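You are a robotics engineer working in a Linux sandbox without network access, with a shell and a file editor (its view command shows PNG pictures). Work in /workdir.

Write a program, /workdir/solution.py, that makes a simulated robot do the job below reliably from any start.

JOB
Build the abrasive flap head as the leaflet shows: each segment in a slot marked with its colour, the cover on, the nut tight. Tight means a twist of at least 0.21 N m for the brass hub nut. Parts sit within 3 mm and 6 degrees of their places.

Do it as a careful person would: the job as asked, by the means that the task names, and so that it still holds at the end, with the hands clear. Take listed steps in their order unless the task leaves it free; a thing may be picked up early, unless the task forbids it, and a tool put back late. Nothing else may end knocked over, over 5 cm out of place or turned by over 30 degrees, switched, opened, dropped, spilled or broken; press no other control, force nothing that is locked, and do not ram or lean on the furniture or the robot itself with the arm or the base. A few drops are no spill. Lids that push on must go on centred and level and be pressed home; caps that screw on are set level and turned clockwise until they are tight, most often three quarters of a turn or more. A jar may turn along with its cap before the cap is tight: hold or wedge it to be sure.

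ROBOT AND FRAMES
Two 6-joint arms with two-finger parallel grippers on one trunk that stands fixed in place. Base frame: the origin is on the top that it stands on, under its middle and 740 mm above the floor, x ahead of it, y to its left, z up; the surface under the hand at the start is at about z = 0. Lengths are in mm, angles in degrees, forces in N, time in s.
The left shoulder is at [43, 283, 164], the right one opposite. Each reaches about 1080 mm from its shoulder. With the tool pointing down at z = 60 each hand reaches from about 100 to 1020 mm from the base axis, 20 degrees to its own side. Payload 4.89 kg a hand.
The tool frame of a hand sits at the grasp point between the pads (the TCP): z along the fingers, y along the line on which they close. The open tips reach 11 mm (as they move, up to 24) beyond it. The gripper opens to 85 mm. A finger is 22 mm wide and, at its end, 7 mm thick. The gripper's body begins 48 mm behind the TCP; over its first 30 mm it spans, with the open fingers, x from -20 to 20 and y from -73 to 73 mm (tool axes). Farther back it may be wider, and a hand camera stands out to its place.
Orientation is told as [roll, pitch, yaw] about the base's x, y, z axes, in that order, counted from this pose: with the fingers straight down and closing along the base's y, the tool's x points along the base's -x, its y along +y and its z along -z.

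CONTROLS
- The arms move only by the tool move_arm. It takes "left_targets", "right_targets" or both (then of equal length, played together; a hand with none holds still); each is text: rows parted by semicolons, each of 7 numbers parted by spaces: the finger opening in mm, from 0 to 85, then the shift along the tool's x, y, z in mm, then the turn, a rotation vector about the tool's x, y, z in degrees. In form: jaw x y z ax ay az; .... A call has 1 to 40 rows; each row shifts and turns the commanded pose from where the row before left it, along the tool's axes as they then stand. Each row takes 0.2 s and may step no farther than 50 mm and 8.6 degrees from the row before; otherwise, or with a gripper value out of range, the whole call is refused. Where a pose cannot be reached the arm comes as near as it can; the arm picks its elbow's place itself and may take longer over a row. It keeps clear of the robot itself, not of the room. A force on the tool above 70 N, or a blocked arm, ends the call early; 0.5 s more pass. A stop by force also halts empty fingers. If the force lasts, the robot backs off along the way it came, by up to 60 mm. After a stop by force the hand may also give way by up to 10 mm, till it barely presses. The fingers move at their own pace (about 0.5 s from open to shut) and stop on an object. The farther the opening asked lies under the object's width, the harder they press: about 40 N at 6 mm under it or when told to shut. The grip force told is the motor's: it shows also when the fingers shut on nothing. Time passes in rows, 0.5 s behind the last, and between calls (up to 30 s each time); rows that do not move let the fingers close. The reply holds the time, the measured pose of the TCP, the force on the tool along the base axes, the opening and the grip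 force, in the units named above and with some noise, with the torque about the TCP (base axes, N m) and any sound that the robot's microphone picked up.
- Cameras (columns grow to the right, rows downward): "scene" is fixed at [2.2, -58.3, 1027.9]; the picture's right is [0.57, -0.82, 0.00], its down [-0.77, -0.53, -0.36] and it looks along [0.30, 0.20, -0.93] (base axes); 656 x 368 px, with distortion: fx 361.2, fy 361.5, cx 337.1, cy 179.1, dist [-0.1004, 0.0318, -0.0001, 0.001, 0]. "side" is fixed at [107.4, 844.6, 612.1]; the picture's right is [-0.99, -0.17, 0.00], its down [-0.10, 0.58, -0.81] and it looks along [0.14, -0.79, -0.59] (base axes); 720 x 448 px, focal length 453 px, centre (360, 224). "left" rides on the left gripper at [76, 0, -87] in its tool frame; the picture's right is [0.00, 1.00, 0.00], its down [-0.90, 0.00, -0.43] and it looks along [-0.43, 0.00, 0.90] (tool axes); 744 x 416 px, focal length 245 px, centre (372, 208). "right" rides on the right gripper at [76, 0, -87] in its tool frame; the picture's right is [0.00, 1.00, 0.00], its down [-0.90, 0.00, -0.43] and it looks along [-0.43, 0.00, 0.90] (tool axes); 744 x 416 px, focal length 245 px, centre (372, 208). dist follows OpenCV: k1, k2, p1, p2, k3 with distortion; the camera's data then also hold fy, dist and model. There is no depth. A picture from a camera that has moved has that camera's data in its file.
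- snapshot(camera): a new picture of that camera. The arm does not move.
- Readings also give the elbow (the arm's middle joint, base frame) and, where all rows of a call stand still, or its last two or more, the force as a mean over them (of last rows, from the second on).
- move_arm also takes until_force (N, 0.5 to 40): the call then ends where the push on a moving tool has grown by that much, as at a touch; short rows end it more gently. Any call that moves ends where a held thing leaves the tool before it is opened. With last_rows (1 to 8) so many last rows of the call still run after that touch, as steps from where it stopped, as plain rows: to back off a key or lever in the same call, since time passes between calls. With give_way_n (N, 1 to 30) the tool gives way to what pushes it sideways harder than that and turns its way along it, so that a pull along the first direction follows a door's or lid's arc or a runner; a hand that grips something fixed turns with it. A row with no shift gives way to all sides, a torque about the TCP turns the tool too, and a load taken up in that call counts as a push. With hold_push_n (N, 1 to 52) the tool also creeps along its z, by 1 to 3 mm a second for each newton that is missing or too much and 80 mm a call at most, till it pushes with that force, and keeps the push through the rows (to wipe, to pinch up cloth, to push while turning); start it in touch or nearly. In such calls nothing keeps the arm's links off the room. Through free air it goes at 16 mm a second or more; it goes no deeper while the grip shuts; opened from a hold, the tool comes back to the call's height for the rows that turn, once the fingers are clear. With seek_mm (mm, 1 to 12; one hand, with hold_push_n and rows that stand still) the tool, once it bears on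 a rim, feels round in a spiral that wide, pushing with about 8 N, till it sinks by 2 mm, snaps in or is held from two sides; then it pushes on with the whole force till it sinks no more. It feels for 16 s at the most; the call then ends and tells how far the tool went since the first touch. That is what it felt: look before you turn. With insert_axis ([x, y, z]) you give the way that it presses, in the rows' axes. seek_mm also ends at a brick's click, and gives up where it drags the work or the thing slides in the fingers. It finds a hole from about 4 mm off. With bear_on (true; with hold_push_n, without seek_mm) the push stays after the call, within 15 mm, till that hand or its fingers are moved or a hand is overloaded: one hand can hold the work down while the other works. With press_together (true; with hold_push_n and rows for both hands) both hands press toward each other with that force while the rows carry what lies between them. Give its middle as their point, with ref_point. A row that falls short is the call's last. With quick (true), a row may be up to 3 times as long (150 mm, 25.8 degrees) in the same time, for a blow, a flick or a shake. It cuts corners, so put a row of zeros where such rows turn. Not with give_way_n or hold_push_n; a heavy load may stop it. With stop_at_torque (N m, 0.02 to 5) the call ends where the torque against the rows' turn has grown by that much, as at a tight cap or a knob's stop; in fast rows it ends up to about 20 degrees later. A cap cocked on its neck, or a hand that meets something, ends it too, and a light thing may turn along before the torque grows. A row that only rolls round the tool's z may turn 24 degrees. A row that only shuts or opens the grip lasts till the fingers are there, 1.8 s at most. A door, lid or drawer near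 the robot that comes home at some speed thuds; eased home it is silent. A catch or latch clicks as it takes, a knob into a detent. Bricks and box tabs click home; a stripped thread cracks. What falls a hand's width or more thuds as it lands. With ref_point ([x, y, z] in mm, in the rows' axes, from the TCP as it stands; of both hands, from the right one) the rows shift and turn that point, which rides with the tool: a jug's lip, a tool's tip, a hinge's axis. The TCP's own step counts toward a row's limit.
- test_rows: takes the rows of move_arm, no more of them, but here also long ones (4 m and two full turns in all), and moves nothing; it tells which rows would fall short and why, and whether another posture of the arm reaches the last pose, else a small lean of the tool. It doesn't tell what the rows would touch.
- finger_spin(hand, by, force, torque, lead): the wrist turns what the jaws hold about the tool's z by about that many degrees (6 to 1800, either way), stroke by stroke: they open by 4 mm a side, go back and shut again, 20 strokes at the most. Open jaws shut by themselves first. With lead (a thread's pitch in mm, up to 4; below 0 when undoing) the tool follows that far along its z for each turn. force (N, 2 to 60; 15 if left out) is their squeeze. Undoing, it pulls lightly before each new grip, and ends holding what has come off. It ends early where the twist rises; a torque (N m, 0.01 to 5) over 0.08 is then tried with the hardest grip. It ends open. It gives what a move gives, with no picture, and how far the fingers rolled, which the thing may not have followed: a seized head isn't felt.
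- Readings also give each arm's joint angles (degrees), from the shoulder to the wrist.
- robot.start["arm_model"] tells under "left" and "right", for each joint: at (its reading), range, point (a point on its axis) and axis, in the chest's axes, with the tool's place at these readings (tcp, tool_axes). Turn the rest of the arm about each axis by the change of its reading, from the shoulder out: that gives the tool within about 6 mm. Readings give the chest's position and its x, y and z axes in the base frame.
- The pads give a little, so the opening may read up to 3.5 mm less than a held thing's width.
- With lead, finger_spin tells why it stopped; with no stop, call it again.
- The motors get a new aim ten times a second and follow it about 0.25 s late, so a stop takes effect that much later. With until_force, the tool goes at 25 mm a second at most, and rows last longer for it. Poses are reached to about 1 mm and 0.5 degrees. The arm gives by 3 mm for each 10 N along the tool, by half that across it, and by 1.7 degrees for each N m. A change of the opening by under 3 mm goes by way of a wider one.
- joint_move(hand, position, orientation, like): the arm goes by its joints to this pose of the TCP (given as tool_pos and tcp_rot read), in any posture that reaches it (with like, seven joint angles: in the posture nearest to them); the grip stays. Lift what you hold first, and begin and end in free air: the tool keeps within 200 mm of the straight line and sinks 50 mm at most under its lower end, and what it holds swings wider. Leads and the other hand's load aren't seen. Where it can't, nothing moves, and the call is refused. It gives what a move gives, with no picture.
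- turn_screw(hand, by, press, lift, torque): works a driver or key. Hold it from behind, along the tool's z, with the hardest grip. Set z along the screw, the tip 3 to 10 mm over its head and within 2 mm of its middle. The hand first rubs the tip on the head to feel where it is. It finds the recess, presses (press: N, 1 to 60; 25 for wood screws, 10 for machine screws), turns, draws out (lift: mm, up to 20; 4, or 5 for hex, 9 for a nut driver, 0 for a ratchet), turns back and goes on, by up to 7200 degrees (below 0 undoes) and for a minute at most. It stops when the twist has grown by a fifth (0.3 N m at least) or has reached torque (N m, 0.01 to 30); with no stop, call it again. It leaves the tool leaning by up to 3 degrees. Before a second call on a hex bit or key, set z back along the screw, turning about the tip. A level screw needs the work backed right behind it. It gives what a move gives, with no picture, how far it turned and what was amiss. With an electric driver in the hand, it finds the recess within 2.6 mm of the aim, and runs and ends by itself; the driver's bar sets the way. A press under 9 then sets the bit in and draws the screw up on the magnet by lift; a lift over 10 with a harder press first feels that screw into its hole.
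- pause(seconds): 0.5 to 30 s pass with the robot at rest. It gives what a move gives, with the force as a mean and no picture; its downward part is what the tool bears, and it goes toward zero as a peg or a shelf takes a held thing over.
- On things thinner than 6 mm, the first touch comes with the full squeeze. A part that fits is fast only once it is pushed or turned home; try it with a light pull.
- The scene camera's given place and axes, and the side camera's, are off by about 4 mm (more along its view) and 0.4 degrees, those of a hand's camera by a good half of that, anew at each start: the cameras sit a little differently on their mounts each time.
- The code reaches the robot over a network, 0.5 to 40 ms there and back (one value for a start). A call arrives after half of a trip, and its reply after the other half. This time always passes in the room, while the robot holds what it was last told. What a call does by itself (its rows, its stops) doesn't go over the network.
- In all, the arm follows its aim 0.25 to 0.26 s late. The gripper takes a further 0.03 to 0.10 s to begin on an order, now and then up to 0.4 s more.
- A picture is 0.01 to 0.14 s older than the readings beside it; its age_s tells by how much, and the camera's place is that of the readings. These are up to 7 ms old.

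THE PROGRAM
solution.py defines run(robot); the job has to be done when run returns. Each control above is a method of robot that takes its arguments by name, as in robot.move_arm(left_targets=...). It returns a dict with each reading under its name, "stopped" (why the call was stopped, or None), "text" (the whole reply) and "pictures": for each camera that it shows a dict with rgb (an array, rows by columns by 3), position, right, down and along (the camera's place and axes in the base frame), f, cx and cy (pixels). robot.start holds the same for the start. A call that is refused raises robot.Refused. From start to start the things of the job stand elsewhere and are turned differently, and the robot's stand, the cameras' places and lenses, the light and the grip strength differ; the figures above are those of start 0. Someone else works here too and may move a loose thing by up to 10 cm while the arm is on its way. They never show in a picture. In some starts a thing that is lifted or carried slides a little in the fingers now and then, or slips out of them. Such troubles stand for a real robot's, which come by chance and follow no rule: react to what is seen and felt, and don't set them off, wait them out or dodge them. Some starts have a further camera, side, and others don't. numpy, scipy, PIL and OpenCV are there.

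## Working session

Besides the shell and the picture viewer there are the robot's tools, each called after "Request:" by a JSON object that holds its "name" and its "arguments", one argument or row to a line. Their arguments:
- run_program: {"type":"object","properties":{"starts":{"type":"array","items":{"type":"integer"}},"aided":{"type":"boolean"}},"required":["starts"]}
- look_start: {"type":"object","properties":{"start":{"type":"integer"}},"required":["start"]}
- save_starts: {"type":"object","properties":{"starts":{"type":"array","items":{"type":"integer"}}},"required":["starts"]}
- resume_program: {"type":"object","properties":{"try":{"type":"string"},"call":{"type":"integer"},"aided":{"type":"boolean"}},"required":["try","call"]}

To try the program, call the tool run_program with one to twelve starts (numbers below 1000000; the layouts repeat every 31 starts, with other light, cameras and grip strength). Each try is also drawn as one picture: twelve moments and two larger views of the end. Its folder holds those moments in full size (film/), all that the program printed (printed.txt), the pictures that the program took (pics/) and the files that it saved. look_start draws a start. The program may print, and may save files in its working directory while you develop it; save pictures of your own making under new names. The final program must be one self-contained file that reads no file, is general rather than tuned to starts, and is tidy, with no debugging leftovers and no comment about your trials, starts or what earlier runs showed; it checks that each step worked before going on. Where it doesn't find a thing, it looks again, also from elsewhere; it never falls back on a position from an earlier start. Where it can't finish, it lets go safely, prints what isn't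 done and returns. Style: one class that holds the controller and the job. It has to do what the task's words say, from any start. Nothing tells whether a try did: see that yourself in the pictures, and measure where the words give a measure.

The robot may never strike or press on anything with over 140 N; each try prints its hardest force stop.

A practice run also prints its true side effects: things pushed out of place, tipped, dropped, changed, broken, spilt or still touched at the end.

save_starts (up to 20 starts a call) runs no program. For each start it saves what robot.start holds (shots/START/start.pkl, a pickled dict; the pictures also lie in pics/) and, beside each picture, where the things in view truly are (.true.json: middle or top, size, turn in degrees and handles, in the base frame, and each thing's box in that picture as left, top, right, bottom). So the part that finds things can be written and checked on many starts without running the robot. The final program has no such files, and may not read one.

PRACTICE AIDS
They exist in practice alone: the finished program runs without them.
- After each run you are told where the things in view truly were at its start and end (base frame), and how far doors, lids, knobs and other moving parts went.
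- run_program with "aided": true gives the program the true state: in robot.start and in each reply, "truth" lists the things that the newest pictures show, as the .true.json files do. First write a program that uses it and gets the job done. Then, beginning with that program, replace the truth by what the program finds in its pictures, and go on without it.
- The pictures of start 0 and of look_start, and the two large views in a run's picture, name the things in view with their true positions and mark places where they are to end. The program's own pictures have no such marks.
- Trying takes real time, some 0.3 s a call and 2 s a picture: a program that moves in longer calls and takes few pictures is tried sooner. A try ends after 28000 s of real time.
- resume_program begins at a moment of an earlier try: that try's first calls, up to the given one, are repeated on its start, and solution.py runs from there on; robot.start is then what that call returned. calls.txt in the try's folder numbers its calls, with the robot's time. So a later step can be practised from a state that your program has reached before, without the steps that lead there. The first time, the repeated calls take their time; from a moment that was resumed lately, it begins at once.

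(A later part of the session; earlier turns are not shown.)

```bash
cd /workdir && cat src/d_kin.py src/z_run.py; which black ruff flake8 pyflakes pycodestyle yapf autopep8 pylint; python3 -m pip list 2>/dev/null | grep -i -E "black|ruff|flake|lint|yapf|pep"
```

```text
    # ------------------------------------------------------------------ the arms' geometry

    def tool(self, hand):
        """The measured pose of a hand."""
        pose = shift(*self.reading[hand + "_tool_pos"])
        pose[:3, :3] = Rotation.from_euler("xyz", self.reading[hand + "_tcp_rot"], degrees=True).as_matrix()
        return pose @ TOOL_DOWN

    def opening(self, hand):
        return self.reading[hand + "_grip_width"]

    @staticmethod
    def park_pose(hand):
        return shift(380, -290 * SIDE[hand], 520) @ TOOL_DOWN

    def posture(self, hand, poses):
        """Inverse kinematics, elbow up: the joint angles and the links as capsules, for many poses."""
        side, base = SIDE[hand], self.arms[hand].base
        x, z = poses[:, :3, 0], poses[:, :3, 2]
        wrist = poses[:, :3, 3] - TOOL_LENGTH * z
        east, north = (wrist - base).T[:2]
        pan = np.arctan2(north, east) - side * np.arcsin(np.minimum(WRIST_OFFSET / np.hypot(east, north), 1))
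        out = np.column_stack([np.cos(pan), np.sin(pan), 0 * pan])
        across = side * np.cross(UP, out)
        link = -side * unit(np.cross(across, z))
        knee = wrist - WRIST_LINK * link
        far, high = dot(knee - base, out), knee[:, 2] - base[2]
        cosine = (far ** 2 + high ** 2 - UPPER_ARM ** 2 - FOREARM ** 2) / (2 * UPPER_ARM * FOREARM)
        bend = np.arccos(np.clip(cosine, -1, 1))
        lean = np.arctan2(far, high) - np.arctan2(FOREARM * np.sin(bend), UPPER_ARM + FOREARM * np.cos(bend))
        angles = [side * pan, lean, bend, lean + bend + np.arctan2(link[:, 2], dot(link, out)),
                  np.arccos(np.clip(dot(across, z), -1, 1)),
                  side * np.arctan2(dot(np.cross(x, link), z), -dot(link, x))]
        elbow = base + UPPER_ARM * (np.sin(lean)[:, None] * out + np.cos(lean)[:, None] * UP)
        foot = base + 0 * out
        links = [(foot - 150 * UP, foot - 140 * UP, 75), (foot - 100 * UP, foot + 20 * UP, 62),
                 (base + 38 * across, base + 158 * across, 60), (base + 138 * across, elbow + 138 * across, 54),
                 (elbow + 27 * across, elbow + 147 * across, 68), (elbow + 7 * across, knee - 127 * across, 40),
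                 (knee - 147 * across, knee - 7 * across, 44), (knee - 10 * link, wrist + 10 * link, 44),
                 (wrist - 20 * z, wrist + 125 * z, 41)]
        return Record(angles=np.degrees(np.column_stack(angles)), links=links, wrist_link=link)

    @staticmethod
    def gripper_spheres(jaw):
        """The gripper and its camera as spheres (x, y, z, radius) in the tool frame; the camera's come last."""
        tip, half = tip_reach(jaw), jaw / 2
        finger = [(x, half + 3.5, tip - z, 3.5) for x in (-7.5, 0, 7.5) for z in (3.5, 11, 20, 30)]
        finger += [(x, half + y, tip - 1, 1) for x in (-10, 10) for y in (1, 6)]
        finger += [(0, half + 7, tip - z, 7) for z in (13, 24, 35)]
        finger += [(x, half + 12, tip - 50, 11) for x in (-9, 9)]
        finger += [(0, half + 20, tip - 56, 12), (0, 52 + jaw / 10, -68 - jaw / 10, 13)]
        finger += [(0, 12, -78, 21), (0, 35, -78, 21), (-42, 6, -95, 16), (-42, 6, -107, 16)]
        finger = np.array(finger, float)
        return np.vstack([finger, finger * [1, -1, 1, 1], [(55, 0, -112, 12), (81, 0, -99, 18)]])

    def robot_capsules(self, hand, pose):
        """An arm with its hand as capsules, for one pose."""
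        capsules = [(a[0], b[0], radius) for a, b, radius in self.posture(hand, pose[None]).links]
        half = self.opening(hand) / 2
        parts = [((0, -50, -75), (0, 50, -75), 23), ((-42, 0, -100), (81, 0, -100), 20)]
        parts += [((0, s * (half + 14), -50), (0, s * (half + 4), 8), 14) for s in (-1, 1)]
        return capsules + [(place(pose, a), place(pose, b), radius) for a, b, radius in parts]

    @staticmethod
    def mast_capsules():
        return [(np.array([0.0, 0, 0]), np.array([0.0, 0, 22]), 54), (np.array([10.0, 0, 60]), np.array([-190.0, 0, 860]), 18)]

    def feet(self):
        """Where the robot itself stands on the table, in the form of solids."""
        feet = [(cylinder_distance, shift(*arm.base[:2]), 75, arm.base[2]) for arm in self.arms.values()]
        return feet + [(capsule_distance, *self.mast_capsules()[0])]

    def solids(self, without=()):
        """What stands on the table and round it, as (distance function, pose, sizes ...)."""
        found = [(box_distance, *shape) for shape in (MAST_PLATE, *SURROUNDINGS)]
        if self.leaflet is not None:
            board = self.leaflet @ turn(y=LEAFLET_LEAN) @ shift(46, 0, LEAFLET_HEIGHT / 2)
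            found.append((box_distance, board, (50, LEAFLET_WIDTH / 2 + 8, LEAFLET_HEIGHT / 2 + 8)))
        for block in self.blocks:
            found.append((box_distance, block.pose, (block.length / 2, 35, 12)))
            found.append((box_distance, block.pose, (block.length / 2 - 8, 29, 20)))
        if self.hub is not None and "hub" not in without:
            sizes = [(55, PLATE_TOP), (31, HUB_TOP), (4, STUD_TOP)] + [(29, HUB_TOP + 4), (16, STUD_TOP + 12)] * self.covered
            found += [(cylinder_distance, self.hub, *size) for size in sizes]
            found += [(box_distance, self.hub @ pose, HALF_FLAP) for slot, pose in self.seated.items()
                      if slot not in without]
        for part in self.loose:
            if any(part is other for other in without):
                continue
            if part.kind == "cover":
                found += [(cylinder_distance, part.pose, 31, 5), (cylinder_distance, part.pose, 15, COVER_HEIGHT)]
            elif part.kind == "nut":
                found.append((cylinder_distance, part.pose, 18, NUT_HEIGHT))
            elif part.measured:
                found.append((box_distance, part.pose @ shift(-9), HALF_FLAP + (9, 0, 0)))
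            else:
                found.append((cylinder_distance, shift(*part.pose[:2, 3]), 36, 45))
        return found

    def clearance(self, hand, poses, jaw=None, load=None, without=(), other=None):
        """For each pose, the room that the arm has to the robot (negative where it cannot reach), and to all else.

        The other arm counts as parked, unless its pose is given.
        """
        arm, poses = self.arms[hand], np.reshape(poses, (-1, 4, 4))
        posture = self.posture(hand, poses)
        spheres = np.vstack([self.gripper_spheres(self.opening(hand) if jaw is None else jaw),
                             arm.load if load is None else load])
        points = [np.einsum("nij,kj->nki", poses[:, :3, :3], spheres[:, :3]) + poses[:, None, :3, 3]]
        radii = [spheres[:, 3]]
        for (a, b, radius), count in zip(posture.links[:1:-1], (6, 5, 5, 10, 4, 9, 4)):
            points.append(np.linspace(a, b, count, axis=1))
            radii.append(np.full(count, radius))
        flange_end, wrist_end, forearm_end = np.cumsum([len(group) for group in radii])[[1, 3, 4]]
        points, radii = np.concatenate(points, axis=1), np.concatenate(radii)
        guarded = radii + np.where(radii < 10.5, 18, 32)  # the controller keeps this far from the robot's own links

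        def room(sizes, function, *shape):
            return (function(points[:, :len(sizes)], *shape) - sizes).min(1)

        other = self.park_pose(OTHER[hand]) if other is None else other
        robot = [room(guarded, capsule_distance, *capsule) for capsule in self.robot_capsules(OTHER[hand], other)]
        robot += [room(radii + 12, capsule_distance, *capsule) for capsule in self.mast_capsules()]
        robot += [room(guarded[:wrist_end], capsule_distance, a[:, None], b[:, None], radius)
                  for a, b, radius in posture.links[:4]]
        slack = np.minimum(posture.angles - arm.limits[:, 0], arm.limits[:, 1] - posture.angles) - (3, 3, 10, 3, 0, 3)
        slack[:, 4] = 68 - np.abs(posture.angles[:, 4] - 90)
        robot.append(3 * slack.min(1))
        padded = (radii + 30 * (np.arange(len(radii)) >= flange_end))[:forearm_end]  # the joints' housings stand out
        things = [room(padded, *solid) for solid in self.solids(without)]
        things.append((points[:, :forearm_end, 2] - padded + np.where(padded < 8, 10, -6)).min(1))
        return np.min(robot, axis=0), np.min(things, axis=0)

    def lowest(self, hand, pose, jaw=None):
        """The height of the lowest point of the hand and its load."""
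        spheres = np.vstack([self.gripper_spheres(self.opening(hand) if jaw is None else jaw), self.arms[hand].load])
        return float((place(pose, spheres[:, :3])[:, 2] - spheres[:, 3]).min())

    def aloft(self, hand, pose):
        """The pose, raised as far as is needed to pass over the things on the table."""
        return raised(pose, max(0.0, TRAVEL_HEIGHT + NUT_HEIGHT * self.covered - self.lowest(hand, pose, 20)))

    def sweep(self, hand, a, b):
        """Poses on the straight line from a (left out) to b, with the wrist turning the way that its range allows."""
        rolls = self.posture(hand, np.array([a, b])).angles[:, 5]
        t = np.linspace(0, 1, 241)[:, None]
        poses = np.tile(np.eye(4), (len(t), 1, 1))
        poses[:, :3, 3] = (1 - t) * a[:3, 3] + t * b[:3, 3]
        z = poses[:, :3, 2] = unit((1 - t) * a[:3, 2] + t * b[:3, 2])
        link = self.posture(hand, poses).wrist_link
        roll = SIDE[hand] * np.radians((1 - t) * rolls[0] + t * rolls[1])
        poses[:, :3, 0] = -np.cos(roll) * link - np.sin(roll) * np.cross(z, link)
        poses[:, :3, 1] = np.cross(z, poses[:, :3, 0])
        cosines = (np.einsum("nij,nij->n", poses[1:, :3, :3], poses[:-1, :3, :3]) - 1) / 2
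        rows = np.maximum(np.degrees(np.arccos(np.clip(cosines, -1, 1))) / 7, distance(a, b) / len(cosines) / 42).cumsum()
        count = max(1, int(np.ceil(rows[-1])))
        return list(poses[1 + np.searchsorted(rows, rows[-1] * np.arange(1, count) / count)]) + [b]

    def route(self, hand, goal, margin):
        """The shortest free way to the goal through a few way points, or None."""
        start, other = self.arms[hand].aim, self.arms[OTHER[hand]].aim
        nodes = [start, goal]
        for end in (start, goal):
            upright = shift(*end[:3, 3]) @ turn(z=heading(end @ TOOL_DOWN)) @ TOOL_DOWN
            inward = shift(*100 * unit(np.array([300.0, 0.0]) - end[:2, 3]))
            nodes += [raised(end, 90), raised(end, 220), inward @ end, raised(inward @ upright, 60)]
            nodes += [shift(*np.subtract(via, end[:3, 3])) @ upright for via in ((300, 0, 180), (330, end[1, 3], 330))]
        nodes += [shift(300, y, z) @ turn(z=40 * SIDE[hand]) @ TOOL_DOWN for y in (-130, 130) for z in (180, 380)]
        rooms = np.array(self.clearance(hand, nodes, other=other))
        needed = np.array([[margin], [margin + 14.0]]) + 0 * rooms
        needed[:, :2] = np.minimum(needed[:, :2], rooms[:, :2] - 1)
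        usable = (rooms >= needed).all(0)
        rolls = self.posture(hand, np.array(nodes)).angles[:, 5]
        costs = np.array([[distance(a, b) for a in nodes] for b in nodes])
        costs = (np.hypot(costs, 5 * (rolls - rolls[:, None])) + 60) * np.outer(usable, usable)
        legs = {}
        while True:
            before = dijkstra(costs, indices=0, return_predecessors=True)[1]
            if before[1] < 0:
                return None
            chain = [1]
            while chain[0] != 0:
                chain.insert(0, before[chain[0]])
            for i, j in zip(chain, chain[1:]):
                if (i, j) not in legs:
                    leg = self.sweep(hand, nodes[i], nodes[j])
                    dense = leg + [(a + b) / 2 for a, b in zip([nodes[i]] + leg, leg)]
                    if (np.min(self.clearance(hand, dense, other=other), axis=1) < needed[:, [i, j]].min(1)).any():
                        costs[i, j] = costs[j, i] = 0
                        break
                    legs[i, j] = leg
            else:
                return [pose for step in zip(chain, chain[1:]) for pose in legs[step] + legs[step][-1:]]



def run(robot):
    FlapHeadBuilder(robot).work()which: no black in (/usr/local/sbin:/usr/local/bin:/usr/sbin:/usr/bin:/sbin:/bin)
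which: no ruff in (/usr/local/sbin:/usr/local/bin:/usr/sbin:/usr/bin:/sbin:/bin)
which: no flake8 in (/usr/local/sbin:/usr/local/bin:/usr/sbin:/usr/bin:/sbin:/bin)
which: no pyflakes in (/usr/local/sbin:/usr/local/bin:/usr/sbin:/usr/bin:/sbin:/bin)
which: no pycodestyle in (/usr/local/sbin:/usr/local/bin:/usr/sbin:/usr/bin:/sbin:/bin)
which: no yapf in (/usr/local/sbin:/usr/local/bin:/usr/sbin:/usr/bin:/sbin:/bin)
which: no autopep8 in (/usr/local/sbin:/usr/local/bin:/usr/sbin:/usr/bin:/sbin:/bin)
which: no pylint in (/usr/local/sbin:/usr/local/bin:/usr/sbin:/usr/bin:/sbin:/bin)
```

```bash
cd /workdir && rm -rf src_v5 && cp -r src src_v5 && for f in src/*.py; do echo $f $(grep -v "self.debug(" $f | awk 'length>120' | wc -l); done
```

```text
src/a_head.py 0
src/b_vision.py 14
src/c_init.py 0
src/d_kin.py 3
src/e_move.py 0
src/f_see.py 6
src/g_find.py 11
src/h_hold.py 13
src/i_job.py 12
src/z_run.py 0
```

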